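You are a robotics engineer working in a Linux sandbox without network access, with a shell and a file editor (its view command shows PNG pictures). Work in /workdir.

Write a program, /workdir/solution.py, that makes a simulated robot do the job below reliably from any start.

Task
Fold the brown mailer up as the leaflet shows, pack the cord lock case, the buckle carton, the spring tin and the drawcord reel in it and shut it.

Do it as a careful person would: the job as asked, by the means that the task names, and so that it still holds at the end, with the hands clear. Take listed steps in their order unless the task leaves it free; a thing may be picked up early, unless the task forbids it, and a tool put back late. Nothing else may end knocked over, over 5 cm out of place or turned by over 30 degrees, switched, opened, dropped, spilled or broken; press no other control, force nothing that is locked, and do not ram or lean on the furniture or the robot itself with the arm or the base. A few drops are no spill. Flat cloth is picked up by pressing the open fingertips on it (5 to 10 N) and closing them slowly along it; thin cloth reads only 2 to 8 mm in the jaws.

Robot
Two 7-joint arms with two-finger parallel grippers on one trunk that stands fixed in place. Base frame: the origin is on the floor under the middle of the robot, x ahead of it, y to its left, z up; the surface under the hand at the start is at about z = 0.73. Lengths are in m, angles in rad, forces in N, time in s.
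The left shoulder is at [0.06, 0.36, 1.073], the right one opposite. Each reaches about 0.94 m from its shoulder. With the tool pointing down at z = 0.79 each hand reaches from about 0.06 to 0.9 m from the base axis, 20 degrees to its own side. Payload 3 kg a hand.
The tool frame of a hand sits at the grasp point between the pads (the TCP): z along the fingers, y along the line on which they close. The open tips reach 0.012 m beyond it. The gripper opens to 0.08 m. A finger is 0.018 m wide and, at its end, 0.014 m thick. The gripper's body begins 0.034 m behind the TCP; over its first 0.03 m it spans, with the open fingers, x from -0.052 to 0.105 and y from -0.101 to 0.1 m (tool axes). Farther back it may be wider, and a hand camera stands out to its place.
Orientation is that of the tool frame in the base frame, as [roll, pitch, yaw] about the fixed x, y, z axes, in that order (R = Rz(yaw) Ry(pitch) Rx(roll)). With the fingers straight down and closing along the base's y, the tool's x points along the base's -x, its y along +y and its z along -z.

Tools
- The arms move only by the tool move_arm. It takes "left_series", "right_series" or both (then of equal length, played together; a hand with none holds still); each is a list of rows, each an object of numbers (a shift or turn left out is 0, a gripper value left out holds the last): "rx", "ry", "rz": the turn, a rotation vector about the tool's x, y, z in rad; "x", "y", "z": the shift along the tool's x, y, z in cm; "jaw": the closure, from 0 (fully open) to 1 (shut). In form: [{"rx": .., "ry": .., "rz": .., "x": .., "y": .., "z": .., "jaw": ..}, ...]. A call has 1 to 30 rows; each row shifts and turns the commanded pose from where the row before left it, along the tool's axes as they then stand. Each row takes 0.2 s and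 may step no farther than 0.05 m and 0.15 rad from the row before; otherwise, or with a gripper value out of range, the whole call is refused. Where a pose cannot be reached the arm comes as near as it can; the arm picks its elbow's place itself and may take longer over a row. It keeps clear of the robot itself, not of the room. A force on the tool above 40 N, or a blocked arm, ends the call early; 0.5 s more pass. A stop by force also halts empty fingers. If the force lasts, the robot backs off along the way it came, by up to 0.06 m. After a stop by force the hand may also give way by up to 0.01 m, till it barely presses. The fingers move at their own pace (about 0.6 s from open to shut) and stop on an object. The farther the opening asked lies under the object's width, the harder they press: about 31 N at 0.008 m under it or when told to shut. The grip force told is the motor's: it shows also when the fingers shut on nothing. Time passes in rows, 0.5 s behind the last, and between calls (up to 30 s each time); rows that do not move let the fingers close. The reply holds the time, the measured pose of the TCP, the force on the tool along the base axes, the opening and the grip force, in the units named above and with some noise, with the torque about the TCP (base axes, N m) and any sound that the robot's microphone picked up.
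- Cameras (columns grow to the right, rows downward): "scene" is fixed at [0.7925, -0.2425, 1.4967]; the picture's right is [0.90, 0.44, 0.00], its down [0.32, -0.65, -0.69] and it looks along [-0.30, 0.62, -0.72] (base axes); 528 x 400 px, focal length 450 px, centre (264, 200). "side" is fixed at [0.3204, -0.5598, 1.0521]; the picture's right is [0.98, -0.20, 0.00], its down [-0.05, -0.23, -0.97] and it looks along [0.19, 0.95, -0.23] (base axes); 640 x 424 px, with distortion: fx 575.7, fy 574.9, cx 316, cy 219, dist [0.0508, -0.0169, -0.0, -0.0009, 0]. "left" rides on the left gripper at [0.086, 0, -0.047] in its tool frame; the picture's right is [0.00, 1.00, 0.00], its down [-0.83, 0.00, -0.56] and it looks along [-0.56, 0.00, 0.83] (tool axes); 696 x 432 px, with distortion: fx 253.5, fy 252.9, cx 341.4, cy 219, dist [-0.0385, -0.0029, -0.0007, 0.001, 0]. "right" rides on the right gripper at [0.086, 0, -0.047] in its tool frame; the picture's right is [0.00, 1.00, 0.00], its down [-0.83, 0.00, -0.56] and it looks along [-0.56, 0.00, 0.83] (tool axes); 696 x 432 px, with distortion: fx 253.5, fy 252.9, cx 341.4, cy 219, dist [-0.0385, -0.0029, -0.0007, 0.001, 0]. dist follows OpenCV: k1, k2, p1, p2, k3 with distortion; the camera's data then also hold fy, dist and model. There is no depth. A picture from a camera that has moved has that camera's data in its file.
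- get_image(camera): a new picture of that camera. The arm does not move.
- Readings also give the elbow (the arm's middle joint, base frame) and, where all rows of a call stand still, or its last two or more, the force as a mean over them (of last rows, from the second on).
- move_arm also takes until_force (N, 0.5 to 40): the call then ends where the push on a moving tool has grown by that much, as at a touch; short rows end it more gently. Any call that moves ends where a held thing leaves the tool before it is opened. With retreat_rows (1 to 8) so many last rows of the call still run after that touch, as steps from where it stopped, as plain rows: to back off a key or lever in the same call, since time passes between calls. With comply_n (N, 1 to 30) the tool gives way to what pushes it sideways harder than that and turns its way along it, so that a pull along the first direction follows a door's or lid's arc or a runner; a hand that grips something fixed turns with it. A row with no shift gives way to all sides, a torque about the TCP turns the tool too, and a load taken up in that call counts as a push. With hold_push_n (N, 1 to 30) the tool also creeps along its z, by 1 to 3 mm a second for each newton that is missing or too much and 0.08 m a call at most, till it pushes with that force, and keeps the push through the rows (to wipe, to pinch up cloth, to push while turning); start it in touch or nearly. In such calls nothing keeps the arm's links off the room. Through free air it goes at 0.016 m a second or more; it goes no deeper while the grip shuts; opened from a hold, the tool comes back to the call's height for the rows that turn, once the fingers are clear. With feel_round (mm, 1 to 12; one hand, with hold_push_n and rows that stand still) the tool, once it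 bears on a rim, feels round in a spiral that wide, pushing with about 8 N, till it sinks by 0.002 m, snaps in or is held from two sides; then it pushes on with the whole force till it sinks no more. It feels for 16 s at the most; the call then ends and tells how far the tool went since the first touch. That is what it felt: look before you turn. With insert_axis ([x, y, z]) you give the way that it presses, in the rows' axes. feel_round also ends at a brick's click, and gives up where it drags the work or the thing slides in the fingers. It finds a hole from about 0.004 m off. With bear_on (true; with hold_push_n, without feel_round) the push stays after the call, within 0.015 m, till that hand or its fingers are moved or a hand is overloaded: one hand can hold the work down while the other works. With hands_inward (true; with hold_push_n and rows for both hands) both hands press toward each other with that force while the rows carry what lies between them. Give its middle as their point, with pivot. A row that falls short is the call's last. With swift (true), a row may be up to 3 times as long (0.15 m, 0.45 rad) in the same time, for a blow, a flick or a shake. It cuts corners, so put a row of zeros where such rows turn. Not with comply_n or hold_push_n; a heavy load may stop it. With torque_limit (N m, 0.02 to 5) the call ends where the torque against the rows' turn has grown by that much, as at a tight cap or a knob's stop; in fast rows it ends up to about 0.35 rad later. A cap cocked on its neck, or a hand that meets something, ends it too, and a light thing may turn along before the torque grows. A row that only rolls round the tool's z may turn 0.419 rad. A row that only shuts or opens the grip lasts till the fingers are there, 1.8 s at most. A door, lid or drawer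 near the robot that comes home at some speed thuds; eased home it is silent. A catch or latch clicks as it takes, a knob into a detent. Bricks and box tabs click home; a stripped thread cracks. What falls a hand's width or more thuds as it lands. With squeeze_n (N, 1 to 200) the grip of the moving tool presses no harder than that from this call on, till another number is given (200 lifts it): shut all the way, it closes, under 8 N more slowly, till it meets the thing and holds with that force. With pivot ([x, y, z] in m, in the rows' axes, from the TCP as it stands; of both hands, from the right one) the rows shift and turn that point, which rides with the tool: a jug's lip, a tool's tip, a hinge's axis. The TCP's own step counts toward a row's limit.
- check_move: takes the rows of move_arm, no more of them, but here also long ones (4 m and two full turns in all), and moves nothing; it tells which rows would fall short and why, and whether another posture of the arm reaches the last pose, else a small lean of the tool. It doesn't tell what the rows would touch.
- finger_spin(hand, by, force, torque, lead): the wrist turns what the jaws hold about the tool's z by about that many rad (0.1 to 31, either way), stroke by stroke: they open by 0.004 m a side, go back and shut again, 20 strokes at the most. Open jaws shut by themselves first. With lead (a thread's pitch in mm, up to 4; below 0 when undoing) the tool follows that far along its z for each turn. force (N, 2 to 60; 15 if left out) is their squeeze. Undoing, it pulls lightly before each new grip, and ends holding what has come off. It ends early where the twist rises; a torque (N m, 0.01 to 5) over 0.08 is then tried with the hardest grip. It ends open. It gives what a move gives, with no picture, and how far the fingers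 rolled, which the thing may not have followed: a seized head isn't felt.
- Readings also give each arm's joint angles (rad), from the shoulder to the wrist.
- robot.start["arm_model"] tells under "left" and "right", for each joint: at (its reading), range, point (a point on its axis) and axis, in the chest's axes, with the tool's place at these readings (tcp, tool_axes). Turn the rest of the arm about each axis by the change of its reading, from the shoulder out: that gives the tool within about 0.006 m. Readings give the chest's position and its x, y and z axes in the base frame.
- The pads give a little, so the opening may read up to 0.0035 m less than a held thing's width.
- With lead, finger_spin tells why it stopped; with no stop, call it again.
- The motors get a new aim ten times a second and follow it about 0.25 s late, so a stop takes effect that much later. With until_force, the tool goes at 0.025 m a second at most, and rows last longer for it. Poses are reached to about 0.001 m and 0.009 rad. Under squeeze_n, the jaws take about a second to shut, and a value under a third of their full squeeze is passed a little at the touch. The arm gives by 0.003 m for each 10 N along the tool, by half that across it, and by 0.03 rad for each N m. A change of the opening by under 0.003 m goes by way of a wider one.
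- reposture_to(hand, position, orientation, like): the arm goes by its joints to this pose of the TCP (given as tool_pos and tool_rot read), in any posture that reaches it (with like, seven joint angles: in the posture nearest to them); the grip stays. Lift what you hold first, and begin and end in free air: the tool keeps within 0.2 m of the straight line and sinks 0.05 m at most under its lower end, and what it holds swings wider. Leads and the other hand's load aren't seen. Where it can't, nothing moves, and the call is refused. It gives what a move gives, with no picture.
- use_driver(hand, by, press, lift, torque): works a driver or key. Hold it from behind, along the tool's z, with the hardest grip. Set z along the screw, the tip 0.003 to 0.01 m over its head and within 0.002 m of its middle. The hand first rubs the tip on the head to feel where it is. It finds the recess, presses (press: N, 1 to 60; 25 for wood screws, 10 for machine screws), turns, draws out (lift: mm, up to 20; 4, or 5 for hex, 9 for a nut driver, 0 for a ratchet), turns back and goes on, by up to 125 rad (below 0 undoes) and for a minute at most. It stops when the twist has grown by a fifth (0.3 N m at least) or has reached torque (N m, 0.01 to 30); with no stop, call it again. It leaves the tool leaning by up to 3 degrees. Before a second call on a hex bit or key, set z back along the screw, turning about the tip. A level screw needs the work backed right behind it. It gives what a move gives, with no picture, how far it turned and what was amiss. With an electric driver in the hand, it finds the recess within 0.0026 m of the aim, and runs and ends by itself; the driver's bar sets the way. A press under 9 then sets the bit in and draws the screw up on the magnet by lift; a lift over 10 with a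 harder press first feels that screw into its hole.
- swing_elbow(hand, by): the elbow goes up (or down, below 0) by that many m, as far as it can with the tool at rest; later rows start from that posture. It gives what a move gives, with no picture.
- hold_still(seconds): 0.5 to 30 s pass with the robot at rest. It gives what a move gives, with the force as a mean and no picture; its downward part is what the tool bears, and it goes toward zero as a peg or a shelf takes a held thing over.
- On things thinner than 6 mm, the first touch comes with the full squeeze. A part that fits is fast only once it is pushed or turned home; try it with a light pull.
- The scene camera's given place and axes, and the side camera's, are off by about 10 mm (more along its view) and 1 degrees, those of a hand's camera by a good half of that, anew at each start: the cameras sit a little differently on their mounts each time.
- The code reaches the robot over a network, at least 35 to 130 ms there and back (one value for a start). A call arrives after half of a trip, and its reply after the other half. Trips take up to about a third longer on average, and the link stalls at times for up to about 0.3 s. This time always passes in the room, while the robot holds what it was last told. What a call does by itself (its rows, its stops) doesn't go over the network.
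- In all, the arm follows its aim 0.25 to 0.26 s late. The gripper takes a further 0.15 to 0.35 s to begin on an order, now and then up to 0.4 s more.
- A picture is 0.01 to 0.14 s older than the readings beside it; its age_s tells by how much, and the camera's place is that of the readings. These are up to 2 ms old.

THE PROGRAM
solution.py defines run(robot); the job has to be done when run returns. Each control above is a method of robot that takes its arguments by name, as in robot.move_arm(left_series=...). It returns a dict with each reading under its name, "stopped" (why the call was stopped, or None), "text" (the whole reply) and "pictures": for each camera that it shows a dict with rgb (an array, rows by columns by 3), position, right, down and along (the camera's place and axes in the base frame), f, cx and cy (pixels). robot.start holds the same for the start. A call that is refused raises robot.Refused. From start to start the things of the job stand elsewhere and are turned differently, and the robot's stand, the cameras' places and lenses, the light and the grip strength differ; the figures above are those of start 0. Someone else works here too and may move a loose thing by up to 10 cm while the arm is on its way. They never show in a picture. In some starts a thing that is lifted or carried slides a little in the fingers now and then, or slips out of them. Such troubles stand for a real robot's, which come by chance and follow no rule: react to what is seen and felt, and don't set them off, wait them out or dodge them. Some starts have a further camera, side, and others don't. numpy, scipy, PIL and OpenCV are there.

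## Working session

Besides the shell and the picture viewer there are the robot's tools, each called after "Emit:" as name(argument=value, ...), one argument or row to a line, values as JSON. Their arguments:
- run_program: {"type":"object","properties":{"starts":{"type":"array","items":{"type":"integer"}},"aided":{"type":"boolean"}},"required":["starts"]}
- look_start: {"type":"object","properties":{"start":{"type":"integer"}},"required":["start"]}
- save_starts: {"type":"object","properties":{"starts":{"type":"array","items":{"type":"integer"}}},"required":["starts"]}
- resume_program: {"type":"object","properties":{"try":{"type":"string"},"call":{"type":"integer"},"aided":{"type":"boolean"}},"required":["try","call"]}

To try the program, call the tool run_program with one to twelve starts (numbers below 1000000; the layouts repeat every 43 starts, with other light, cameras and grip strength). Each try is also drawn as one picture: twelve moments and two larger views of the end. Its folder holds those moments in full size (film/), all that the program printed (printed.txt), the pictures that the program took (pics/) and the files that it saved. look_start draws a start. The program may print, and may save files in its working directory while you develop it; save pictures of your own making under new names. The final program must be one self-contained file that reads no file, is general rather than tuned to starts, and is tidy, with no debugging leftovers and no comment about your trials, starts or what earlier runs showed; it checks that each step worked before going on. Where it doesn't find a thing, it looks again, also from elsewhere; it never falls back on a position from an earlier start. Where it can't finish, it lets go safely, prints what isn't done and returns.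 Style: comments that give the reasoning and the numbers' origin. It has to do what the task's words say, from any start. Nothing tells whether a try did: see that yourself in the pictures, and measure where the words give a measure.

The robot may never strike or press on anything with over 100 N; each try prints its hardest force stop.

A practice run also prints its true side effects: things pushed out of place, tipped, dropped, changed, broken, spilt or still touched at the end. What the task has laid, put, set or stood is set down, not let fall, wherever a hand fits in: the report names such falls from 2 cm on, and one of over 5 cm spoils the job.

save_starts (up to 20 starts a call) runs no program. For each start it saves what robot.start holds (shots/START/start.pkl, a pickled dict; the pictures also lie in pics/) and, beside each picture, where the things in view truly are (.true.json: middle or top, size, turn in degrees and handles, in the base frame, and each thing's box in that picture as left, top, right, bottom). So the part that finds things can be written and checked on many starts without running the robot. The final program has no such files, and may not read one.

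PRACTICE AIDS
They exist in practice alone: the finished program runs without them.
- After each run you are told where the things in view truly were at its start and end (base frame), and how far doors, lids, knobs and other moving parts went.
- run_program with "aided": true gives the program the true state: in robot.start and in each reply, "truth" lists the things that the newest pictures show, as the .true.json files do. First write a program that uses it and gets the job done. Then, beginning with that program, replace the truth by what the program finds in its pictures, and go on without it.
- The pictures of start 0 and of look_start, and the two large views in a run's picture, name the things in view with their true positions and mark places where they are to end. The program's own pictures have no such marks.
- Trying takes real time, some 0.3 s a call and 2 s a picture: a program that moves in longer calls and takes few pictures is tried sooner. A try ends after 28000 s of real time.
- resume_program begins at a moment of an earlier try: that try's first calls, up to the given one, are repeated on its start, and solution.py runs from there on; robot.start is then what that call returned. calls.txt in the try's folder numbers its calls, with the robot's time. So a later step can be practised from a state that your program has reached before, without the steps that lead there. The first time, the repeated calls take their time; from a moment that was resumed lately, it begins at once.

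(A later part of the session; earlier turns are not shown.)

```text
truly, at the start (base frame, m): brown mailer middle [0.532, 0.079, 0.731], turned -78.0 degrees; cord lock case middle [0.432, 0.371, 0.741], turned -41.0 degrees; brown mailer inside top [0.536, 0.079, 0.733], turned -78.0 degrees; buckle carton middle [0.791, 0.434, 0.74], turned 77.0 degrees; spring tin middle [0.58, 0.374, 0.74], turned -37.0 degrees; drawcord reel middle [0.639, 0.307, 0.74], turned 178.0 degrees; brown mailer front wall middle [0.449, 0.062, 0.731], turned to 0.0 degrees (shut 90.0, open 0.0); brown mailer right front ear middle [0.473, -0.05, 0.731], turned to -0.0 degrees (shut 90.0, open 0.0); brown mailer right outer wall middle [0.556, -0.042, 0.731], turned to -0.0 degrees (shut 90.0, open 0.0); brown mailer left front ear middle [0.427, 0.174, 0.731], turned to -0.0 degrees (shut 90.0, open 0.0); brown mailer back wall middle [0.615, 0.095, 0.731], turned to -0.0 degrees (shut 90.0, open 0.0); brown mailer right wall top middle [0.563, -0.073, 0.731], turned to 0.0 degrees (shut 90.0, open 0.0); brown mailer left outer wall middle [0.507, 0.199, 0.731], turned to -0.0 degrees (shut 90.0, open 0.0); brown mailer right back ear middle [0.636, -0.017, 0.731], turned to 0.0 degrees (shut 90.0, open 0.0); brown mailer right inner wall middle [0.569, -0.104, 0.731], turned to 0.0 degrees (shut 90.0, open 0.0); brown mailer left wall top middle [0.501, 0.23, 0.731], turned to 0.0 degrees (shut 90.0, open 0.0)
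truly, at the end (base frame, m): brown mailer middle [0.481, 0.037, 0.731], turned -88.0 degrees; cord lock case middle [0.507, 0.061, 0.744], turned -87.0 degrees; brown mailer inside top [0.485, 0.038, 0.733], turned -88.0 degrees; buckle carton middle [0.459, -0.004, 0.743], turned 92.0 degrees; spring tin middle [0.51, -0.007, 0.743], turned 67.0 degrees; drawcord reel middle [0.454, 0.069, 0.743], turned -119.0 degrees; brown mailer left wall top middle [0.477, 0.128, 0.79], turned to 88.2 degrees (shut 90.0, open 0.0); brown mailer right wall top middle [0.484, -0.053, 0.79], turned to 82.8 degrees (shut 90.0, open 0.0); brown mailer left lid wing middle [0.484, 0.118, 0.768], turned to 93.3 degrees (shut 90.0, open 0.0); brown mailer left outer wall middle [0.477, 0.131, 0.761], turned to 89.5 degrees (shut 90.0, open 0.0); brown mailer left back ear middle [0.511, 0.129, 0.761], turned to 89.4 degrees (shut 90.0, open 0.0); brown mailer left inner wall middle [0.477, 0.124, 0.761], turned to 91.0 degrees (shut 90.0, open 0.0); brown mailer right lid wing middle [0.491, -0.043, 0.768], turned to 93.2 degrees (shut 90.0, open 0.0); brown mailer right outer wall middle [0.485, -0.056, 0.761], turned to 89.5 degrees (shut 90.0, open 0.0); brown mailer left front ear middle [0.446, 0.126, 0.759], turned to 89.5 degrees (shut 90.0, open 0.0); brown mailer right inner wall middle [0.484, -0.049, 0.762], turned to 96.5 degrees (shut 90.0, open 0.0)
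truly, parts that move: brown mailer front wall turns from 90 (shut) to 0 (open) degrees: 0 at the start, 0 to 124.1 on the way, 89.2 at the end; brown mailer right front ear turns from 90 (shut) to 0 (open) degrees: -0 at the start, -0.1 to 96.6 on the way, 89.5 at the end; brown mailer right outer wall turns from 90 (shut) to 0 (open) degrees: -0 at the start, -0 to 93.1 on the way, 89.5 at the end; brown mailer left front ear turns from 90 (shut) to 0 (open) degrees: -0 at the start, -0 to 126.8 on the way, 89.5 at the end; brown mailer back wall turns from 90 (shut) to 0 (open) degrees: -0 at the start, -0.1 to 91.3 on the way, 84.4 at the end; brown mailer right wall top turns from 90 (shut) to 0 (open) degrees: 0 at the start, -0.5 to 96 on the way, 82.8 at the end; brown mailer left outer wall turns from 90 (shut) to 0 (open) degrees: -0 at the start, -0 to 90.4 on the way, 89.5 at the end; brown mailer right back ear turns from 90 (shut) to 0 (open) degrees: 0 at the start, 0 to 143.9 on the way, 89.5 at the end
The mailer is folded, packed and shut.

start 233: the program ran to its end; ended at 753 s after 408 calls; force stops 1, the hardest at 40 N; side effects: none; picture: runs/089_start233/film.png
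truly, at the start (base frame, m): brown mailer middle [0.334, 0.074, 0.731], turned -91.0 degrees; cord lock case middle [0.643, 0.242, 0.741], turned -78.0 degrees; brown mailer inside top [0.338, 0.074, 0.733], turned -91.0 degrees; buckle carton middle [0.492, 0.298, 0.74], turned -152.0 degrees; spring tin middle [0.603, 0.522, 0.74], turned -121.0 degrees; drawcord reel middle [0.393, 0.359, 0.74], turned -154.0 degrees; mailer leaflet middle [0.833, 0.024, 0.863], turned -85.0 degrees; brown mailer tuck flap middle [0.58, 0.071, 0.731], turned to -0.0 degrees (shut 90.0, open 0.0); brown mailer lid middle [0.501, 0.072, 0.731], turned to -0.0 degrees (shut 90.0, open 0.0); brown mailer right lid wing middle [0.501, -0.031, 0.731], turned to 0.0 degrees (shut 90.0, open 0.0); brown mailer left lid wing middle [0.503, 0.175, 0.731], turned to 0.0 degrees (shut 90.0, open 0.0); brown mailer back wall middle [0.418, 0.073, 0.731], turned to -0.0 degrees (shut 90.0, open 0.0); brown mailer right back ear middle [0.416, -0.042, 0.731], turned to 0.0 degrees (shut 90.0, open 0.0); brown mailer left back ear middle [0.418, 0.187, 0.731], turned to 0.0 degrees (shut 90.0, open 0.0); brown mailer left inner wall middle [0.335, 0.26, 0.731], turned to 0.0 degrees (shut 90.0, open 0.0); brown mailer left wall top middle [0.335, 0.228, 0.731], turned to 0.0 degrees (shut 90.0, open 0.0)
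truly, at the end (base frame, m): brown mailer middle [0.48, 0.04, 0.731], turned -88.0 degrees; cord lock case middle [0.508, 0.063, 0.744], turned -88.0 degrees; brown mailer inside top [0.484, 0.04, 0.733], turned -88.0 degrees; buckle carton middle [0.457, -0.002, 0.743], turned -88.0 degrees; spring tin middle [0.51, -0.002, 0.743], turned -177.0 degrees; drawcord reel middle [0.452, 0.072, 0.743], turned -62.0 degrees; brown mailer left wall top middle [0.477, 0.13, 0.79], turned to 89.4 degrees (shut 90.0, open 0.0); brown mailer right wall top middle [0.483, -0.05, 0.79], turned to 82.9 degrees (shut 90.0, open 0.0); brown mailer left lid wing middle [0.48, 0.12, 0.767], turned to 94.6 degrees (shut 90.0, open 0.0); brown mailer left outer wall middle [0.477, 0.134, 0.761], turned to 89.5 degrees (shut 90.0, open 0.0); brown mailer left inner wall middle [0.477, 0.126, 0.761], turned to 89.9 degrees (shut 90.0, open 0.0); brown mailer left back ear middle [0.508, 0.131, 0.76], turned to 89.5 degrees (shut 90.0, open 0.0); brown mailer right lid wing middle [0.486, -0.04, 0.767], turned to 93.6 degrees (shut 90.0, open 0.0); brown mailer left front ear middle [0.445, 0.129, 0.76], turned to 89.5 degrees (shut 90.0, open 0.0); brown mailer right outer wall middle [0.483, -0.053, 0.761], turned to 89.5 degrees (shut 90.0, open 0.0); brown mailer right inner wall middle [0.483, -0.046, 0.762], turned to 96.3 degrees (shut 90.0, open 0.0)
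truly, parts that move: brown mailer tuck flap turns from 90 (shut) to 0 (open) degrees: -0 at the start, -2.8 to 108.8 on the way, 86.8 at the end; brown mailer lid turns from 90 (shut) to 0 (open) degrees: -0 at the start, -0.2 to 92.4 on the way, 92.4 at the end; brown mailer right lid wing turns from 90 (shut) to 0 (open) degrees: 0 at the start, -1.5 to 172 on the way, 93.6 at the end; brown mailer left lid wing turns from 90 (shut) to 0 (open) degrees: 0 at the start, -1.4 to 172 on the way, 94.6 at the end; brown mailer back wall turns from 90 (shut) to 0 (open) degrees: -0 at the start, -0.1 to 91.3 on the way, 88.4 at the end; brown mailer right back ear turns from 90 (shut) to 0 (open) degrees: 0 at the start, 0 to 143.5 on the way, 89.5 at the end; brown mailer left back ear turns from 90 (shut) to 0 (open) degrees: 0 at the start, 0 to 147.3 on the way, 89.5 at the end; brown mailer left inner wall turns from 90 (shut) to 0 (open) degrees: 0 at the start, -0.1 to 109.5 on the way, 89.9 at the end
making room: the spring tin is not in the jaws
The mailer is folded, packed and shut.

start 234: the program ran to its end; ended at 774 s after 406 calls; force stops 0; side effects: none; picture: runs/089_start234/film.png
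truly, at the start (base frame, m): brown mailer middle [0.561, 0.145, 0.731], turned -144.0 degrees; cord lock case middle [0.465, 0.301, 0.741], turned 65.0 degrees; brown mailer inside top [0.563, 0.142, 0.733], turned -144.0 degrees; buckle carton middle [0.482, 0.435, 0.74], turned -161.0 degrees; spring tin middle [0.508, 0.573, 0.74], turned 131.0 degrees; drawcord reel middle [0.777, 0.516, 0.74], turned -62.0 degrees; brown mailer right inner wall middle [0.409, 0.036, 0.731], turned to 0.0 degrees (shut 90.0, open 0.0); brown mailer right wall top middle [0.435, 0.055, 0.731], turned to 0.0 degrees (shut 90.0, open 0.0); brown mailer right outer wall middle [0.461, 0.074, 0.731], turned to -0.0 degrees (shut 90.0, open 0.0); brown mailer right front ear middle [0.42, 0.146, 0.731], turned to -0.0 degrees (shut 90.0, open 0.0); brown mailer right back ear middle [0.517, 0.011, 0.731], turned to 0.0 degrees (shut 90.0, open 0.0); brown mailer front wall middle [0.512, 0.214, 0.731], turned to 0.0 degrees (shut 90.0, open 0.0); brown mailer right lid wing middle [0.575, -0.052, 0.731], turned to 0.0 degrees (shut 90.0, open 0.0); brown mailer back wall middle [0.61, 0.076, 0.731], turned to -0.0 degrees (shut 90.0, open 0.0); liner ring middle [0.525, -0.165, 0.75], turned -90.0 degrees; brown mailer lid middle [0.659, 0.009, 0.731], turned to -0.0 degrees (shut 90.0, open 0.0)
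truly, at the end (base frame, m): brown mailer middle [0.478, 0.136, 0.731], turned -91.0 degrees; cord lock case middle [0.508, 0.158, 0.744], turned 90.0 degrees; brown mailer inside top [0.482, 0.136, 0.733], turned -91.0 degrees; buckle carton middle [0.457, 0.097, 0.743], turned -90.0 degrees; spring tin middle [0.503, 0.091, 0.743], turned -99.0 degrees; drawcord reel middle [0.453, 0.17, 0.743], turned -3.0 degrees; brown mailer left wall top middle [0.479, 0.227, 0.79], turned to 87.7 degrees (shut 90.0, open 0.0); brown mailer right wall top middle [0.477, 0.046, 0.79], turned to 86.1 degrees (shut 90.0, open 0.0); brown mailer left lid wing middle [0.485, 0.216, 0.768], turned to 95.9 degrees (shut 90.0, open 0.0); brown mailer left outer wall middle [0.479, 0.23, 0.761], turned to 89.5 degrees (shut 90.0, open 0.0); brown mailer right lid wing middle [0.483, 0.056, 0.768], turned to 95.6 degrees (shut 90.0, open 0.0); brown mailer left inner wall middle [0.479, 0.223, 0.761], turned to 91.6 degrees (shut 90.0, open 0.0); brown mailer left back ear middle [0.512, 0.226, 0.761], turned to 89.4 degrees (shut 90.0, open 0.0); brown mailer right outer wall middle [0.477, 0.043, 0.761], turned to 89.5 degrees (shut 90.0, open 0.0); brown mailer left front ear middle [0.448, 0.227, 0.759], turned to 89.5 degrees (shut 90.0, open 0.0); brown mailer right inner wall middle [0.477, 0.05, 0.761], turned to 93.2 degrees (shut 90.0, open 0.0)
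truly, parts that move: brown mailer right inner wall turns from 90 (shut) to 0 (open) degrees: 0 at the start, 0 to 110.2 on the way, 93.2 at the end; brown mailer right wall top turns from 90 (shut) to 0 (open) degrees: 0 at the start, -0.5 to 95.3 on the way, 86.1 at the end; brown mailer right outer wall turns from 90 (shut) to 0 (open) degrees: -0 at the start, -0.1 to 92.2 on the way, 89.5 at the end; brown mailer right front ear turns from 90 (shut) to 0 (open) degrees: -0 at the start, -0 to 95 on the way, 89.5 at the end; brown mailer right back ear turns from 90 (shut) to 0 (open) degrees: 0 at the start, 0 to 144.4 on the way, 89.5 at the end; brown mailer front wall turns from 90 (shut) to 0 (open) degrees: 0 at the start, 0 to 124.7 on the way, 89.3 at the end; brown mailer right lid wing turns from 90 (shut) to 0 (open) degrees: 0 at the start, -2.4 to 172 on the way, 95.6 at the end; brown mailer back wall turns from 90 (shut) to 0 (open) degrees: -0 at the start, -0.1 to 91.3 on the way, 85.4 at the end
packing the spring tin: the spring tin is not in the jaws
The mailer is folded, packed and shut.

start 235: the program ran to its end; ended at 769 s after 410 calls; force stops 0; side effects: none; picture: runs/089_start235/film.png
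truly, at the start (base frame, m): brown mailer middle [0.464, 0.171, 0.731], turned -118.0 degrees; cord lock case middle [0.429, 0.438, 0.741], turned -10.0 degrees; brown mailer inside top [0.467, 0.169, 0.733], turned -118.0 degrees; buckle carton middle [0.587, 0.532, 0.74], turned 15.0 degrees; spring tin middle [0.337, 0.357, 0.74], turned 50.0 degrees; drawcord reel middle [0.507, 0.45, 0.74], turned 107.0 degrees; brown mailer lid middle [0.611, 0.091, 0.731], turned to -0.0 degrees (shut 90.0, open 0.0); brown mailer left front ear middle [0.445, 0.311, 0.731], turned to -0.0 degrees (shut 90.0, open 0.0); brown mailer right lid wing middle [0.563, 0.0, 0.731], turned to 0.0 degrees (shut 90.0, open 0.0); brown mailer tuck flap middle [0.681, 0.054, 0.731], turned to -0.0 degrees (shut 90.0, open 0.0); brown mailer back wall middle [0.538, 0.131, 0.731], turned to -0.0 degrees (shut 90.0, open 0.0); mailer leaflet middle [0.851, 0.135, 0.863], turned -92.0 degrees; brown mailer right back ear middle [0.483, 0.031, 0.731], turned to 0.0 degrees (shut 90.0, open 0.0); brown mailer left lid wing middle [0.661, 0.182, 0.731], turned to 0.0 degrees (shut 90.0, open 0.0); brown mailer left inner wall middle [0.552, 0.335, 0.731], turned to 0.0 degrees (shut 90.0, open 0.0); brown mailer left wall top middle [0.537, 0.307, 0.731], turned to 0.0 degrees (shut 90.0, open 0.0)
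truly, at the end (base frame, m): brown mailer middle [0.485, 0.136, 0.731], turned -90.0 degrees; cord lock case middle [0.512, 0.157, 0.744], turned 90.0 degrees; brown mailer inside top [0.489, 0.136, 0.733], turned -90.0 degrees; buckle carton middle [0.462, 0.096, 0.743], turned -90.0 degrees; spring tin middle [0.511, 0.091, 0.743], turned 158.0 degrees; drawcord reel middle [0.461, 0.169, 0.743], turned 108.0 degrees; brown mailer left wall top middle [0.485, 0.226, 0.789], turned to 93.8 degrees (shut 90.0, open 0.0); brown mailer right wall top middle [0.486, 0.046, 0.79], turned to 81.3 degrees (shut 90.0, open 0.0); brown mailer left lid wing middle [0.49, 0.216, 0.767], turned to 94.1 degrees (shut 90.0, open 0.0); brown mailer left outer wall middle [0.485, 0.229, 0.761], turned to 89.5 degrees (shut 90.0, open 0.0); brown mailer left inner wall middle [0.485, 0.222, 0.761], turned to 85.5 degrees (shut 90.0, open 0.0); brown mailer right lid wing middle [0.49, 0.055, 0.767], turned to 94.2 degrees (shut 90.0, open 0.0); brown mailer left back ear middle [0.518, 0.226, 0.761], turned to 89.5 degrees (shut 90.0, open 0.0); brown mailer left front ear middle [0.454, 0.226, 0.759], turned to 89.5 degrees (shut 90.0, open 0.0); brown mailer right outer wall middle [0.486, 0.042, 0.761], turned to 89.6 degrees (shut 90.0, open 0.0); brown mailer right inner wall middle [0.486, 0.049, 0.762], turned to 97.9 degrees (shut 90.0, open 0.0)
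truly, parts that move: brown mailer lid turns from 90 (shut) to 0 (open) degrees: -0 at the start, -0 to 94.6 on the way, 94.6 at the end; brown mailer left front ear turns from 90 (shut) to 0 (open) degrees: -0 at the start, -0.1 to 126.7 on the way, 89.5 at the end; brown mailer right lid wing turns from 90 (shut) to 0 (open) degrees: 0 at the start, -1.1 to 172 on the way, 94.2 at the end; brown mailer tuck flap turns from 90 (shut) to 0 (open) degrees: -0 at the start, -2.3 to 105.6 on the way, 84.5 at the end; brown mailer back wall turns from 90 (shut) to 0 (open) degrees: -0 at the start, -0 to 91.3 on the way, 86.3 at the end; brown mailer right back ear turns from 90 (shut) to 0 (open) degrees: 0 at the start, 0 to 145 on the way, 89.5 at the end; brown mailer left lid wing turns from 90 (shut) to 0 (open) degrees: 0 at the start, -1.4 to 172 on the way, 94.1 at the end; brown mailer left inner wall turns from 90 (shut) to 0 (open) degrees: 0 at the start, 0 to 110 on the way, 85.5 at the end
making room: the spring tin is not in the jaws
The mailer is folded, packed and shut.

start 236: the program ran to its end; ended at 697 s after 362 calls; force stops 0; side effects: none; picture: runs/089_start236/film.png
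truly, at the start (base frame, m): brown mailer middle [0.497, 0.201, 0.731], turned -149.0 degrees; cord lock case middle [0.688, 0.492, 0.741], turned -38.0 degrees; brown mailer inside top [0.499, 0.198, 0.733], turned -149.0 degrees; buckle carton middle [0.588, 0.514, 0.74], turned 35.0 degrees; spring tin middle [0.555, 0.43, 0.74], turned -42.0 degrees; drawcord reel middle [0.384, 0.467, 0.74], turned 173.0 degrees; brown mailer lid middle [0.582, 0.057, 0.731], turned to -0.0 degrees (shut 90.0, open 0.0); brown mailer tuck flap middle [0.623, -0.011, 0.731], turned to -0.0 degrees (shut 90.0, open 0.0); brown mailer left lid wing middle [0.671, 0.11, 0.731], turned to 0.0 degrees (shut 90.0, open 0.0); brown mailer back wall middle [0.54, 0.129, 0.731], turned to -0.0 degrees (shut 90.0, open 0.0); brown mailer right lid wing middle [0.494, 0.004, 0.731], turned to 0.0 degrees (shut 90.0, open 0.0); mailer leaflet middle [0.856, 0.123, 0.863], turned -86.0 degrees; brown mailer left back ear middle [0.637, 0.188, 0.731], turned to 0.0 degrees (shut 90.0, open 0.0); brown mailer right back ear middle [0.441, 0.072, 0.731], turned to 0.0 degrees (shut 90.0, open 0.0); brown mailer left outer wall middle [0.602, 0.264, 0.731], turned to -0.0 degrees (shut 90.0, open 0.0); brown mailer left wall top middle [0.63, 0.281, 0.731], turned to 0.0 degrees (shut 90.0, open 0.0)
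truly, at the end (base frame, m): brown mailer middle [0.475, 0.091, 0.731], turned -88.0 degrees; cord lock case middle [0.504, 0.113, 0.744], turned -88.0 degrees; brown mailer inside top [0.479, 0.091, 0.733], turned -88.0 degrees; buckle carton middle [0.454, 0.049, 0.743], turned -88.0 degrees; spring tin middle [0.505, 0.045, 0.743], turned 50.0 degrees; drawcord reel middle [0.449, 0.123, 0.743], turned -154.0 degrees; brown mailer left wall top middle [0.472, 0.181, 0.79], turned to 89.4 degrees (shut 90.0, open 0.0); brown mailer right wall top middle [0.479, 0.0, 0.79], turned to 83.7 degrees (shut 90.0, open 0.0); brown mailer left lid wing middle [0.478, 0.17, 0.767], turned to 96.2 degrees (shut 90.0, open 0.0); brown mailer left outer wall middle [0.472, 0.184, 0.761], turned to 89.5 degrees (shut 90.0, open 0.0); brown mailer left back ear middle [0.506, 0.182, 0.761], turned to 89.4 degrees (shut 90.0, open 0.0); brown mailer left inner wall middle [0.472, 0.177, 0.761], turned to 89.9 degrees (shut 90.0, open 0.0); brown mailer right lid wing middle [0.484, 0.01, 0.767], turned to 92.0 degrees (shut 90.0, open 0.0); brown mailer left front ear middle [0.441, 0.18, 0.76], turned to 89.5 degrees (shut 90.0, open 0.0); brown mailer right outer wall middle [0.479, -0.003, 0.761], turned to 89.5 degrees (shut 90.0, open 0.0); brown mailer right inner wall middle [0.478, 0.004, 0.762], turned to 95.5 degrees (shut 90.0, open 0.0)
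truly, parts that move: brown mailer lid turns from 90 (shut) to 0 (open) degrees: -0 at the start, -0 to 95.5 on the way, 95.4 at the end; brown mailer tuck flap turns from 90 (shut) to 0 (open) degrees: -0 at the start, -2.9 to 103.1 on the way, 83.4 at the end; brown mailer left lid wing turns from 90 (shut) to 0 (open) degrees: 0 at the start, -0.7 to 172 on the way, 96.2 at the end; brown mailer back wall turns from 90 (shut) to 0 (open) degrees: -0 at the start, -0 to 91.3 on the way, 85.3 at the end; brown mailer right lid wing turns from 90 (shut) to 0 (open) degrees: 0 at the start, -1.5 to 172 on the way, 92 at the end; brown mailer left back ear turns from 90 (shut) to 0 (open) degrees: 0 at the start, 0 to 147.3 on the way, 89.4 at the end; brown mailer right back ear turns from 90 (shut) to 0 (open) degrees: 0 at the start, 0 to 143.1 on the way, 89.5 at the end; brown mailer left outer wall turns from 90 (shut) to 0 (open) degrees: -0 at the start, -0 to 90.4 on the way, 89.5 at the end
The mailer is folded, packed and shut.

start 237: the program ran to its end; ended at 744 s after 387 calls; force stops 0; side effects: none; picture: runs/089_start237/film.png
truly, at the start (base frame, m): brown mailer middle [0.48, 0.083, 0.731], turned -106.0 degrees; cord lock case middle [0.631, 0.322, 0.741], turned 156.0 degrees; brown mailer inside top [0.484, 0.082, 0.733], turned -106.0 degrees; buckle carton middle [0.76, 0.282, 0.74], turned -96.0 degrees; spring tin middle [0.462, 0.352, 0.74], turned 161.0 degrees; drawcord reel middle [0.635, 0.397, 0.74], turned -175.0 degrees; brown mailer right outer wall middle [0.445, -0.034, 0.731], turned to -0.0 degrees (shut 90.0, open 0.0); brown mailer right back ear middle [0.527, -0.05, 0.731], turned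 to 0.0 degrees (shut 90.0, open 0.0); brown mailer right wall top middle [0.436, -0.065, 0.731], turned to 0.0 degrees (shut 90.0, open 0.0); brown mailer right inner wall middle [0.427, -0.096, 0.731], turned to 0.0 degrees (shut 90.0, open 0.0); brown mailer right front ear middle [0.368, -0.003, 0.731], turned to -0.0 degrees (shut 90.0, open 0.0); brown mailer right lid wing middle [0.612, -0.063, 0.731], turned to 0.0 degrees (shut 90.0, open 0.0); brown mailer back wall middle [0.561, 0.059, 0.731], turned to -0.0 degrees (shut 90.0, open 0.0); brown mailer front wall middle [0.399, 0.107, 0.731], turned to 0.0 degrees (shut 90.0, open 0.0); brown mailer lid middle [0.64, 0.036, 0.731], turned to -0.0 degrees (shut 90.0, open 0.0); liner ring middle [0.525, -0.265, 0.75], turned -90.0 degrees
truly, at the end (base frame, m): brown mailer middle [0.478, 0.033, 0.731], turned -88.0 degrees; cord lock case middle [0.508, 0.054, 0.744], turned -88.0 degrees; brown mailer inside top [0.482, 0.033, 0.733], turned -88.0 degrees; buckle carton middle [0.456, -0.008, 0.743], turned -89.0 degrees; spring tin middle [0.506, -0.006, 0.743], turned 166.0 degrees; drawcord reel middle [0.454, 0.065, 0.743], turned 156.0 degrees; brown mailer left wall top middle [0.475, 0.123, 0.789], turned to 93.5 degrees (shut 90.0, open 0.0); brown mailer right wall top middle [0.481, -0.057, 0.789], turned to 93.3 degrees (shut 90.0, open 0.0); brown mailer left lid wing middle [0.481, 0.113, 0.767], turned to 95.6 degrees (shut 90.0, open 0.0); brown mailer left outer wall middle [0.475, 0.127, 0.761], turned to 89.5 degrees (shut 90.0, open 0.0); brown mailer right lid wing middle [0.485, -0.048, 0.767], turned to 92.8 degrees (shut 90.0, open 0.0); brown mailer left back ear middle [0.508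, 0.124, 0.761], turned to 89.4 degrees (shut 90.0, open 0.0); brown mailer right outer wall middle [0.481, -0.06, 0.761], turned to 89.5 degrees (shut 90.0, open 0.0); brown mailer left inner wall middle [0.475, 0.119, 0.761], turned to 85.8 degrees (shut 90.0, open 0.0); brown mailer left front ear middle [0.444, 0.122, 0.76], turned to 89.5 degrees (shut 90.0, open 0.0); brown mailer right inner wall middle [0.48, -0.053, 0.761], turned to 85.9 degrees (shut 90.0, open 0.0)
truly, parts that move: brown mailer right outer wall turns from 90 (shut) to 0 (open) degrees: -0 at the start, -0 to 91.9 on the way, 89.5 at the end; brown mailer right back ear turns from 90 (shut) to 0 (open) degrees: 0 at the start, 0 to 145.2 on the way, 89.5 at the end; brown mailer right wall top turns from 90 (shut) to 0 (open) degrees: 0 at the start, -0.5 to 97.3 on the way, 93.3 at the end; brown mailer right inner wall turns from 90 (shut) to 0 (open) degrees: 0 at the start, 0 to 110.6 on the way, 85.9 at the end; brown mailer right front ear turns from 90 (shut) to 0 (open) degrees: -0 at the start, -0.3 to 94.1 on the way, 89.5 at the end; brown mailer right lid wing turns from 90 (shut) to 0 (open) degrees: 0 at the start, -2 to 172 on the way, 92.8 at the end; brown mailer back wall turns from 90 (shut) to 0 (open) degrees: -0 at the start, -0 to 91.3 on the way, 86.2 at the end; brown mailer front wall turns from 90 (shut) to 0 (open) degrees: 0 at the start, 0 to 123.9 on the way, 89.1 at the end
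bending the right wing: the right wing stands at 73 degrees
The mailer is folded, packed and shut.

start 238: the program ran to its end; ended at 800 s after 440 calls; force stops 10, the hardest at 49 N; side effects: none; picture: runs/089_start238/film.png
truly, at the start (base frame, m): brown mailer middle [0.49, 0.133, 0.731], turned -97.0 degrees; cord lock case middle [0.788, 0.446, 0.741], turned 107.0 degrees; brown mailer inside top [0.494, 0.132, 0.733], turned -97.0 degrees; buckle carton middle [0.537, 0.467, 0.74], turned -138.0 degrees; spring tin middle [0.616, 0.314, 0.74], turned -76.0 degrees; drawcord reel middle [0.692, 0.425, 0.74], turned 172.0 degrees; brown mailer right lid wing middle [0.644, 0.009, 0.731], turned to 0.0 degrees (shut 90.0, open 0.0); brown mailer right back ear middle [0.558, 0.009, 0.731], turned to 0.0 degrees (shut 90.0, open 0.0); brown mailer lid middle [0.656, 0.112, 0.731], turned to -0.0 degrees (shut 90.0, open 0.0); brown mailer back wall middle [0.574, 0.122, 0.731], turned to -0.0 degrees (shut 90.0, open 0.0); brown mailer tuck flap middle [0.735, 0.102, 0.731], turned to -0.0 degrees (shut 90.0, open 0.0); brown mailer right outer wall middle [0.475, 0.011, 0.731], turned to -0.0 degrees (shut 90.0, open 0.0); brown mailer right wall top middle [0.471, -0.021, 0.731], turned to 0.0 degrees (shut 90.0, open 0.0); brown mailer right inner wall middle [0.467, -0.052, 0.731], turned to 0.0 degrees (shut 90.0, open 0.0); brown mailer left lid wing middle [0.67, 0.214, 0.731], turned to 0.0 degrees (shut 90.0, open 0.0); brown mailer left back ear middle [0.587, 0.236, 0.731], turned to 0.0 degrees (shut 90.0, open 0.0)
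truly, at the end (base frame, m): brown mailer middle [0.531, 0.064, 0.731], turned -89.0 degrees; cord lock case middle [0.56, 0.087, 0.744], turned 91.0 degrees; brown mailer inside top [0.535, 0.065, 0.733], turned -89.0 degrees; buckle carton middle [0.51, 0.075, 0.743], turned -87.0 degrees; spring tin middle [0.534, 0.013, 0.743], turned 18.0 degrees; drawcord reel middle [0.507, 0.095, 0.764], turned -97.0 degrees; brown mailer tuck flap middle [0.595, 0.066, 0.922], turned to 0.4 degrees (shut 90.0, open 0.0); brown mailer lid middle [0.593, 0.066, 0.843], turned to 3.9 degrees (shut 90.0, open 0.0); brown mailer left lid wing middle [0.592, 0.169, 0.844], turned to -0.7 degrees (shut 90.0, open 0.0); brown mailer right lid wing middle [0.595, -0.038, 0.844], turned to -0.1 degrees (shut 90.0, open 0.0); brown mailer left wall top middle [0.529, 0.155, 0.79], turned to 88.0 degrees (shut 90.0, open 0.0); brown mailer right wall top middle [0.533, -0.026, 0.79], turned to 83.9 degrees (shut 90.0, open 0.0); brown mailer front wall middle [0.475, 0.063, 0.76], turned to 89.3 degrees (shut 90.0, open 0.0); brown mailer left inner wall middle [0.529, 0.151, 0.761], turned to 91.3 degrees (shut 90.0, open 0.0); brown mailer left front ear middle [0.498, 0.154, 0.759], turned to 89.5 degrees (shut 90.0, open 0.0); brown mailer left outer wall middle [0.529, 0.158, 0.761], turned to 89.5 degrees (shut 90.0, open 0.0)
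truly, parts that move: brown mailer right lid wing turns from 90 (shut) to 0 (open) degrees: 0 at the start, -0.8 to 0.3 on the way, -0.1 at the end; brown mailer right back ear turns from 90 (shut) to 0 (open) degrees: 0 at the start, 0 to 146.5 on the way, 89.4 at the end; brown mailer lid turns from 90 (shut) to 0 (open) degrees: -0 at the start, -0 to 10.6 on the way, 3.9 at the end; brown mailer back wall turns from 90 (shut) to 0 (open) degrees: -0 at the start, -0.3 to 84.6 on the way, 84.6 at the end; brown mailer tuck flap turns from 90 (shut) to 0 (open) degrees: -0 at the start, -0 to 2 on the way, 0.4 at the end; brown mailer right outer wall turns from 90 (shut) to 0 (open) degrees: -0 at the start, -0 to 92.1 on the way, 89.5 at the end; brown mailer right wall top turns from 90 (shut) to 0 (open) degrees: 0 at the start, -0.5 to 98.7 on the way, 83.9 at the end; brown mailer right inner wall turns from 90 (shut) to 0 (open) degrees: 0 at the start, 0 to 101.3 on the way, 95.3 at the end
packing the spring tin: stopped in row 14 (left hand): the held thing left the tool; the commanded pose is now the measured one
packing the spring tin: the spring tin is not in the jaws
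packing the spring tin: the spring tin is not in the jaws
packing the spring tin: the spring tin is not in the jaws
packing the drawcord reel: stopped in row 6 (left hand): the force on the tool passed its limit at 40 N (the readings are from after the stop); the commanded pose is now the measured one
packing the drawcord reel: stopped in row 6 (left hand): the force on the tool passed its limit at 45 N (the readings are from after the stop); the commanded pose is now the measured one
packing the drawcord reel: stopped in row 6 (left hand): the force on the tool passed its limit at 46 N (the readings are from after the stop); the commanded pose is now the measured one
packing the drawcord reel: stopped in row 6 (left hand): the force on the tool passed its limit at 49 N (the readings are from after the stop); the commanded pose is now the measured one
packing the drawcord reel: stopped in row 6 (left hand): the force on the tool passed its limit at 45 N (the readings are from after the stop); the commanded pose is now the measured one
packing the drawcord reel: stopped in row 6 (left hand): the force on the tool passed its limit at 46 N (the readings are from after the stop); the commanded pose is now the measured one
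Not done: packing the drawcord reel, bending the tuck, bending the left wing, bending the right wing, shutting the lid
```

```bash
cd /workdir && ls src dev && wc src/* && cat src/f_items.py
```

```text
dev:
all.sh
allm.sh
build.sh
c1.py
c2.py
c3.py
c4.py
costmap.py
data.py
e1.py
e2.py
e3.py
e4.py
e5.py
e6.py
e7.py
e8.py
e9.py
ed.py
edge.py
edge2.py
exp_ik.py
g1.py
g2.py
geo.py
ikfit.py
inbox.py
kin.py
lay.py
lib0.py
lib1.py
lib2.py
lib3.py
lib4.py
m1.txt
m2.txt
mk.sh
mk3.sh
mk4.sh
mk43.py
mkinj.py
mock.py
mock2.py
mock2_old.py
mock3.py
mont.py
o1.py
ov.sh
p.sh
p1.py
p2.py
p3.py
pair.py
paths.py
rect.py
relook.py
respot.py
rowsof.py
s.sh
st.py
t1.py
t2.py
t3.py
t32.py
t4.py
t5.py
t6.py
t7.py
tail.py
v1.py
v2.py
v3.py
v4.py
v5.py
v6.py
v7.py
w1.py
w2.py
w3.py
w4.py
x_c2.py
x_c3.py
x_c4.py
x_curl0.py
x_curl1.py
x_drag.py
x_inj.py
x_inj2.py
x_m18.py
x_mir.py
x_mock.py
x_stray.py

src:
a_geo.py
b_see.py
c_find.py
d_arm.py
e_bot.py
f_items.py
g_fold.py
h_run.py
   182    994   6779 src/a_geo.py
   191   1279  10124 src/b_see.py
   142   1136   7778 src/c_find.py
   405   2764  21766 src/d_arm.py
   216   1306  10402 src/e_bot.py
   264   1667  12263 src/f_items.py
   776   5173  37720 src/g_fold.py
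    45    187   1744 src/h_run.py
  2221  14506 108576 total


# ---------------------------------------------------------------- handling the items
# The left hand does this, since the items lie on its side. A grasp is given in the item's
# frame (x along its length) as the tool's axes and the width that the jaws will read.

GRASP_HEIGHT = 11 + TIP  # the fingertips reach halfway down an item
CARRY_HEIGHT = 45 + TIP  # it is carried 12 mm above the others, so that it has not far to fall


def grasp_pose(item, grasp, height):
    """A leaning hand aims its fingertips at the item, not its TCP."""
    R = rot(Z, item['yaw']) @ grasp[0]
    return vec(item['x'] - 18 * R[0, 2], item['y'] - 18 * R[1, 2], TABLE + height), R


def at_item(bot, item, grasp, height):
    """The waypoint, in the left hand's frame of work, that has this grasp over the item."""
    return bot.to_frame('left', grasp_pose(item, grasp, height))


def reach_of(name):
    length, width, _ = ITEMS[name]
    return length / 2 if is_round(name) else np.hypot(length, width) / 2


def outline_of(name, item):
    length, width, _ = ITEMS[name]
    angles = np.arange(0, 360, 15)
    ring = np.column_stack([cos(angles), sin(angles), 0 * angles])
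    ring = ring if is_round(name) else ring / np.abs(ring).max(1, keepdims=True)
    return (ring * vec(length, width, 0) / 2) @ rot(Z, item['yaw']).T + vec(item['x'], item['y'], TABLE + 20)


def grasp_margin(bot, name, grasp):
    """How much room the hand has at this grasp: from the wall, the leaflet, the mailer, the other items
    and the end of its reach (the wrist, 215 mm behind the TCP, gets 790 mm from the shoulder)."""
    p, R = grasp_pose(bot.items[name], grasp, GRASP_HEIGHT)
    body = some(hand_balls(p[None], R[None]), 0, FINGERS)
    around = np.vstack([outline_of(other, place) for other, place in bot.items.items() if other != name]
                       + [in_room(EDGE_POINTS, bot.state)])
    margin = min(bot.room.clearance(body)[0], gap(body, (around, vec(0)))[0],
                 765 - np.hypot(*(p - 215 * R[:, 2] - bot.arm['left'].points[0])[:2]))
    x, y, _ = np.abs((around - p) @ upright(R)).T
    # The fingers stand 8 mm off the item and are 13.5 mm thick; 5 mm from them is as good as 10 from a wall.
    return min(margin, 5 + np.maximum(x - 9, y - grasp[1] / 2 - 21.5).min())


def plain_grasps(name):
    """Upright, across the length: the way the item goes into the mailer."""
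    return [(down(rot(Z, turn) @ Y), ITEMS[name][0]) for turn in range(0, 360, 30 if is_round(name) else 180)]


def awkward_grasps(name):
    """Also across the width, askew (the jaws turn the item straight) and leaning."""
    length, width, _ = ITEMS[name]
    turns = range(0, 360, 15) if is_round(name) else [t + d for t in range(0, 360, 90) for d in (0, -15, 15)]
    return [(rot(Z, turn) @ lean(Y, tilt) @ down(Y), length if abs(cos(turn)) > 0.7 else width)
            for turn in turns for tilt in (0, -15, 15, -30, 28)]


def pick(bot, name, grasps, onward):
    """Takes the item with the grasp that suits both it and the way onward(grasp); returns that grasp."""
    def way(grasp):
        item = bot.items[name]
        clear = {**item, 'x': min(item['x'], 740), 'y': min(item['y'], bot.room.wall - 130)}  # where the hand can turn
        return [at_item(bot, place, grasp, z) for place, z in
                ((clear, 150), (item, 130), (item, GRASP_HEIGHT), (item, CARRY_HEIGHT), (clear, CARRY_HEIGHT))] + onward(grasp)

    def effort(grasp):
        return max(0, 15 - grasp_margin(bot, name, grasp)) + 4 * np.linalg.norm(grasp[0][:2, 2])

    bot.release('left')
    for _ in range(3):
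        grasp = min(sorted(grasps, key=effort)[:6], key=lambda grasp: effort(grasp) + bot.plan('left', way(grasp))[1])
        bot.clear_for('left', way(grasp))
        bot.swing('left', way(grasp))
        bot.go('left', [(*w, min(80, grasp[1] + 16)) for w in way(grasp)[:2]])
        # A last look from close by, since someone may have moved it.
        was = bot.items[name]
        if not bot.spot(name, [bot.shot('left')], (was['x'] - 110, was['x'] + 110, was['y'] - 110, was['y'] + 110)):
            del bot.items[name]
            raise Trouble(f'the {name} is no longer there')
        item = bot.items[name]
        item['yaw'] = was['yaw'] + wrap(2 * (item['yaw'] - was['yaw'])) / 2
        if near(was, item, 15, 15):
            break
    else:
        raise Trouble(f'the {name} does not stay put')
    above, low, *lifted = way(grasp)[1:5]
    bot.go('left', [above, moved(low, z=30)])
    bot.go('left', [low], step=8, again=0, until_force=15)
    bot.grip('left', 0)
    if abs(bot.width('left') - grasp[1]) > 6:
        del bot.items[name]
        raise Trouble(f'the {name} is not in the jaws')
    bot.go('left', lifted, step=18)
    return grasp


def still_held(bot, name, grasp):
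    if abs(bot.width('left') - grasp[1]) > 6:
        raise Trouble(f'the {name} has slipped out')


def swept_by_blank(bot):
    """Level points that the blank passes over on its way to the place of work."""
    if bot.state.get('back', 0) > 40:
        return in_room(EDGE_POINTS, bot.state)[:, :2]
    places = carry_places(bot.state, bot.first_place) + carry_places(bot.first_place, bot.place)
    points = [in_room(EDGE_POINTS, place)[::6, :2] for place in places]
    # The camera of the hand that holds the lid down comes low beside it, and so do the fingers that raise the left flap.
    return np.vstack(points + [vec(bot.first_place['x'] + 165, bot.first_place['y'] + 190)]
                     + [vec(bot.place['x'] + x, bot.place['y'] + y) for x in (-50, -28, -6) for y in (230, 262)])


def badly_placed(bot, name, swept):
    item = bot.items[name]
    return (np.hypot(*(swept - (item['x'], item['y'])).T).min() < reach_of(name) + 8
            or max(grasp_margin(bot, name, grasp) for grasp in plain_grasps(name)) < 8)


def free_spot(bot, name, swept):
    """A place with room all round, where the item can lie with its length ahead."""
    def worth(spot):
        others = [distance(spot, item) for other, item in bot.items.items() if other != name]
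        clear = np.hypot(*(swept - (spot['x'], spot['y'])).T).min()
        return min(others + [115, 2 * clear]) - 0.03 * distance(spot, bot.items[name])

    room = bot.room
    return max(({'x': x, 'y': y, 'yaw': 0} for x in np.arange(max(room.edge + 50, 380), 760, 15)
                for y in np.arange(bot.place['y'] + 200, room.wall - 124, 15)
                if x < room.foot(y + vec(-50, 0, 50)).min() - 100), key=worth)


def shift_item(bot, name, swept):
    """Sets the item down in a free place."""
    spot = free_spot(bot, name, swept)

    def onward(grasp):
        item = bot.items[name]
        ahead = np.degrees(np.arctan2(grasp[0][1, 1], grasp[0][0, 1]))
        askew = wrap(4 * ahead) / 4
        yaw = item['yaw'] + wrap(2 * (-(ahead if is_round(name) else askew) - item['yaw'])) / 2
        return [at_item(bot, {**spot, 'yaw': yaw}, grasp, z) for z in (CARRY_HEIGHT, GRASP_HEIGHT + 1)]

    bot.set_frame('left', ROOM)
    grasp = pick(bot, name, awkward_grasps(name), onward)
    way = onward(grasp)
    bot.go('left', way[:-1], step=35)
    bot.go('left', way[-1:], step=9, again=0)
    still_held(bot, name, grasp)
    bot.grip('left', min(80, grasp[1] + 14))
    bot.rise('left')
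    bot.items[name] = spot


def find_missing(bot, names):
    for name in names:
        if name not in bot.items:
            bot.search(name)


def make_room(bot):
    """Moves the items that lie where the blank is to go, or where they are hard to grasp."""
    find_missing(bot, ITEMS)
    swept = swept_by_blank(bot)
    for name in ITEMS:
        if badly_placed(bot, name, swept):
            shift_item(bot, name, swept)


# Two rows, seen from the front wall, filled from the right. The upright lid keeps the hand from the back row,
# so an item for it is set down in the middle and pushed. name: where it is set down, up to which x and y the floor
# is still bare, and the fingers' x, y and opening as they push it.
PACKING = {'spring tin': ((33, -4), (78, 48), [(33, -38, 14), (33, -32, 14), (47, -3, 14)]),
           'cord lock case': ((-22, -6), (22, 48), [(-22, -41, 20), (-22, -3, 20)]),
           'buckle carton': ((23, -23), (78, -1), [(-26, -23, 0), (-5, -23, 0)]),
           'drawcord reel': ((-33, -23), (0, -1), [])}


def fingers(x, y, z, opening=None):
    """Upright in the mailer, closing along its length; z is the fingertips' height."""
    return vec(x, y, z + TIP), down(-Y), opening


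def put_in(bot, name, x, y):
    def onward(grasp):
        # Round the lid's left wing, then over the wall (61 mm) in front of the lid.
        p, R = at_item(bot, bot.items[name], grasp, CARRY_HEIGHT)
        return [(vec(-270, np.clip(p[1], -60, 120), p[2]), R), fingers(-270, -22, 45), fingers(-160, -22, 45),
                fingers(-160, -22, 85), fingers(x, -22, 85), fingers(x, y, 66), fingers(x, y, 30), fingers(x, y, 18)]

    bring(bot, bot.place)
    find_missing(bot, [name])
    if max(grasp_margin(bot, name, grasp) for grasp in plain_grasps(name)) < 3:
        shift_item(bot, name, swept_by_blank(bot))
    bot.set_frame('left', bot.state)
    grasp = pick(bot, name, plain_grasps(name), onward)
    way = onward(grasp)
    del bot.items[name]
    bot.go('left', way[:-2], step=35)
    # The hand's body clears the walls by 3 mm with the fingertips at 18; the item is then 4 mm above the base.
    bot.go('left', way[-2:], step=9, again=0)
    still_held(bot, name, grasp)
    bot.grip('left', grasp[1] + 6)
    bot.packed.append(name)


def fallen_in(shot, state, bare):
    """The x, y and yaw in the mailer of whatever hides the part of its floor that should be bare, or None."""
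    xs, ys = np.arange(-78, bare[0]), np.arange(-46, bare[1])
    grid = np.stack(np.broadcast_arrays(xs[:, None], ys, 24), 2) @ rot(Z, state['yaw']).T + vec(state['x'], state['y'], TABLE)
    patch = np.uint8(sample(shot.brown, shot.pixels(grid)) < 0.5)
    for operation, size in ((cv2.MORPH_CLOSE, 11), (cv2.MORPH_OPEN, 15)):
        patch = cv2.morphologyEx(patch, operation, np.ones((size, size)), borderValue=0)
    if patch.sum() < 450:  # a third of the smallest item's top
        return None
    (column, row), _, angle = cv2.minAreaRect(cv2.findNonZero(patch))
    return xs[0] + row, ys[0] + column, wrap(-4 * angle) / 4


def draw_into_place(bot, name):
    """If the item has slipped out over the mailer, it may lie in the next one's way or lean on a wall. The
    fingertips bear on its top and draw it to where it belongs; another look tells whether it has followed."""
    goal, bare, _ = PACKING[name]
    for attempt in range(3):
        bot.approach('left', [fingers(-20, -30, bot.high)])
        lying = fallen_in(bot.shot('left'), bot.state, bare)
        if lying is None:
            return
        x, y, yaw = lying
        # The hand's body has to keep off the lid, which lets it turn by 20 degrees.
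        yaw = 0 if is_round(name) else np.clip(yaw, -20, 20)
        if attempt and np.hypot(x - goal[0], y - goal[1]) < 7 and abs(yaw) < 8:
            break
        x, y, top = np.clip(x, -62, 62), np.clip(y, -40, -4), 2 * HALF_CARD + ITEMS[name][2]
        way = [(vec(x, y, z + TIP), rot(Z, yaw) @ down(-Y), 6) for z in (90, 50, top)]
        bot.go('left', way[:2])
        bot.go('left', way[2:], step=5, again=0)
        bot.press('left', 6)
        z = bot.pose('left')[0][2] - TIP
        bot.go('left', [fingers(*goal, z), fingers(*goal, z + 6), fingers(goal[0], -22, 90)], step=7, again=0)
    bot.packed.append(name)


def pack(bot, name):
    (x, y), _, pushes = PACKING[name]
    if name not in bot.items and name not in bot.packed:
        draw_into_place(bot, name)
    if name not in bot.packed:
        put_in(bot, name, x, y)
    elif pushes:
        bot.approach('left', [fingers(x, -22, 90)])
    else:
        return
    # The fingertips pass over the item at 32 and push it at 18.
    way = [fingers(x, y, 32)]
    if pushes:
        way += [fingers(*pushes[0][:2], 32, pushes[0][2])] * 3 + [fingers(*p[:2], 18, p[2]) for p in pushes]
    bot.go('left', way, step=12)
    p, R = bot.pose('left')
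    bot.go('left', [(p + vec(0, -3, 15), R), (vec(p[0], -22, 90), R), (vec(p[0], -30, bot.high), R)])
    bot.look(['left'])
```

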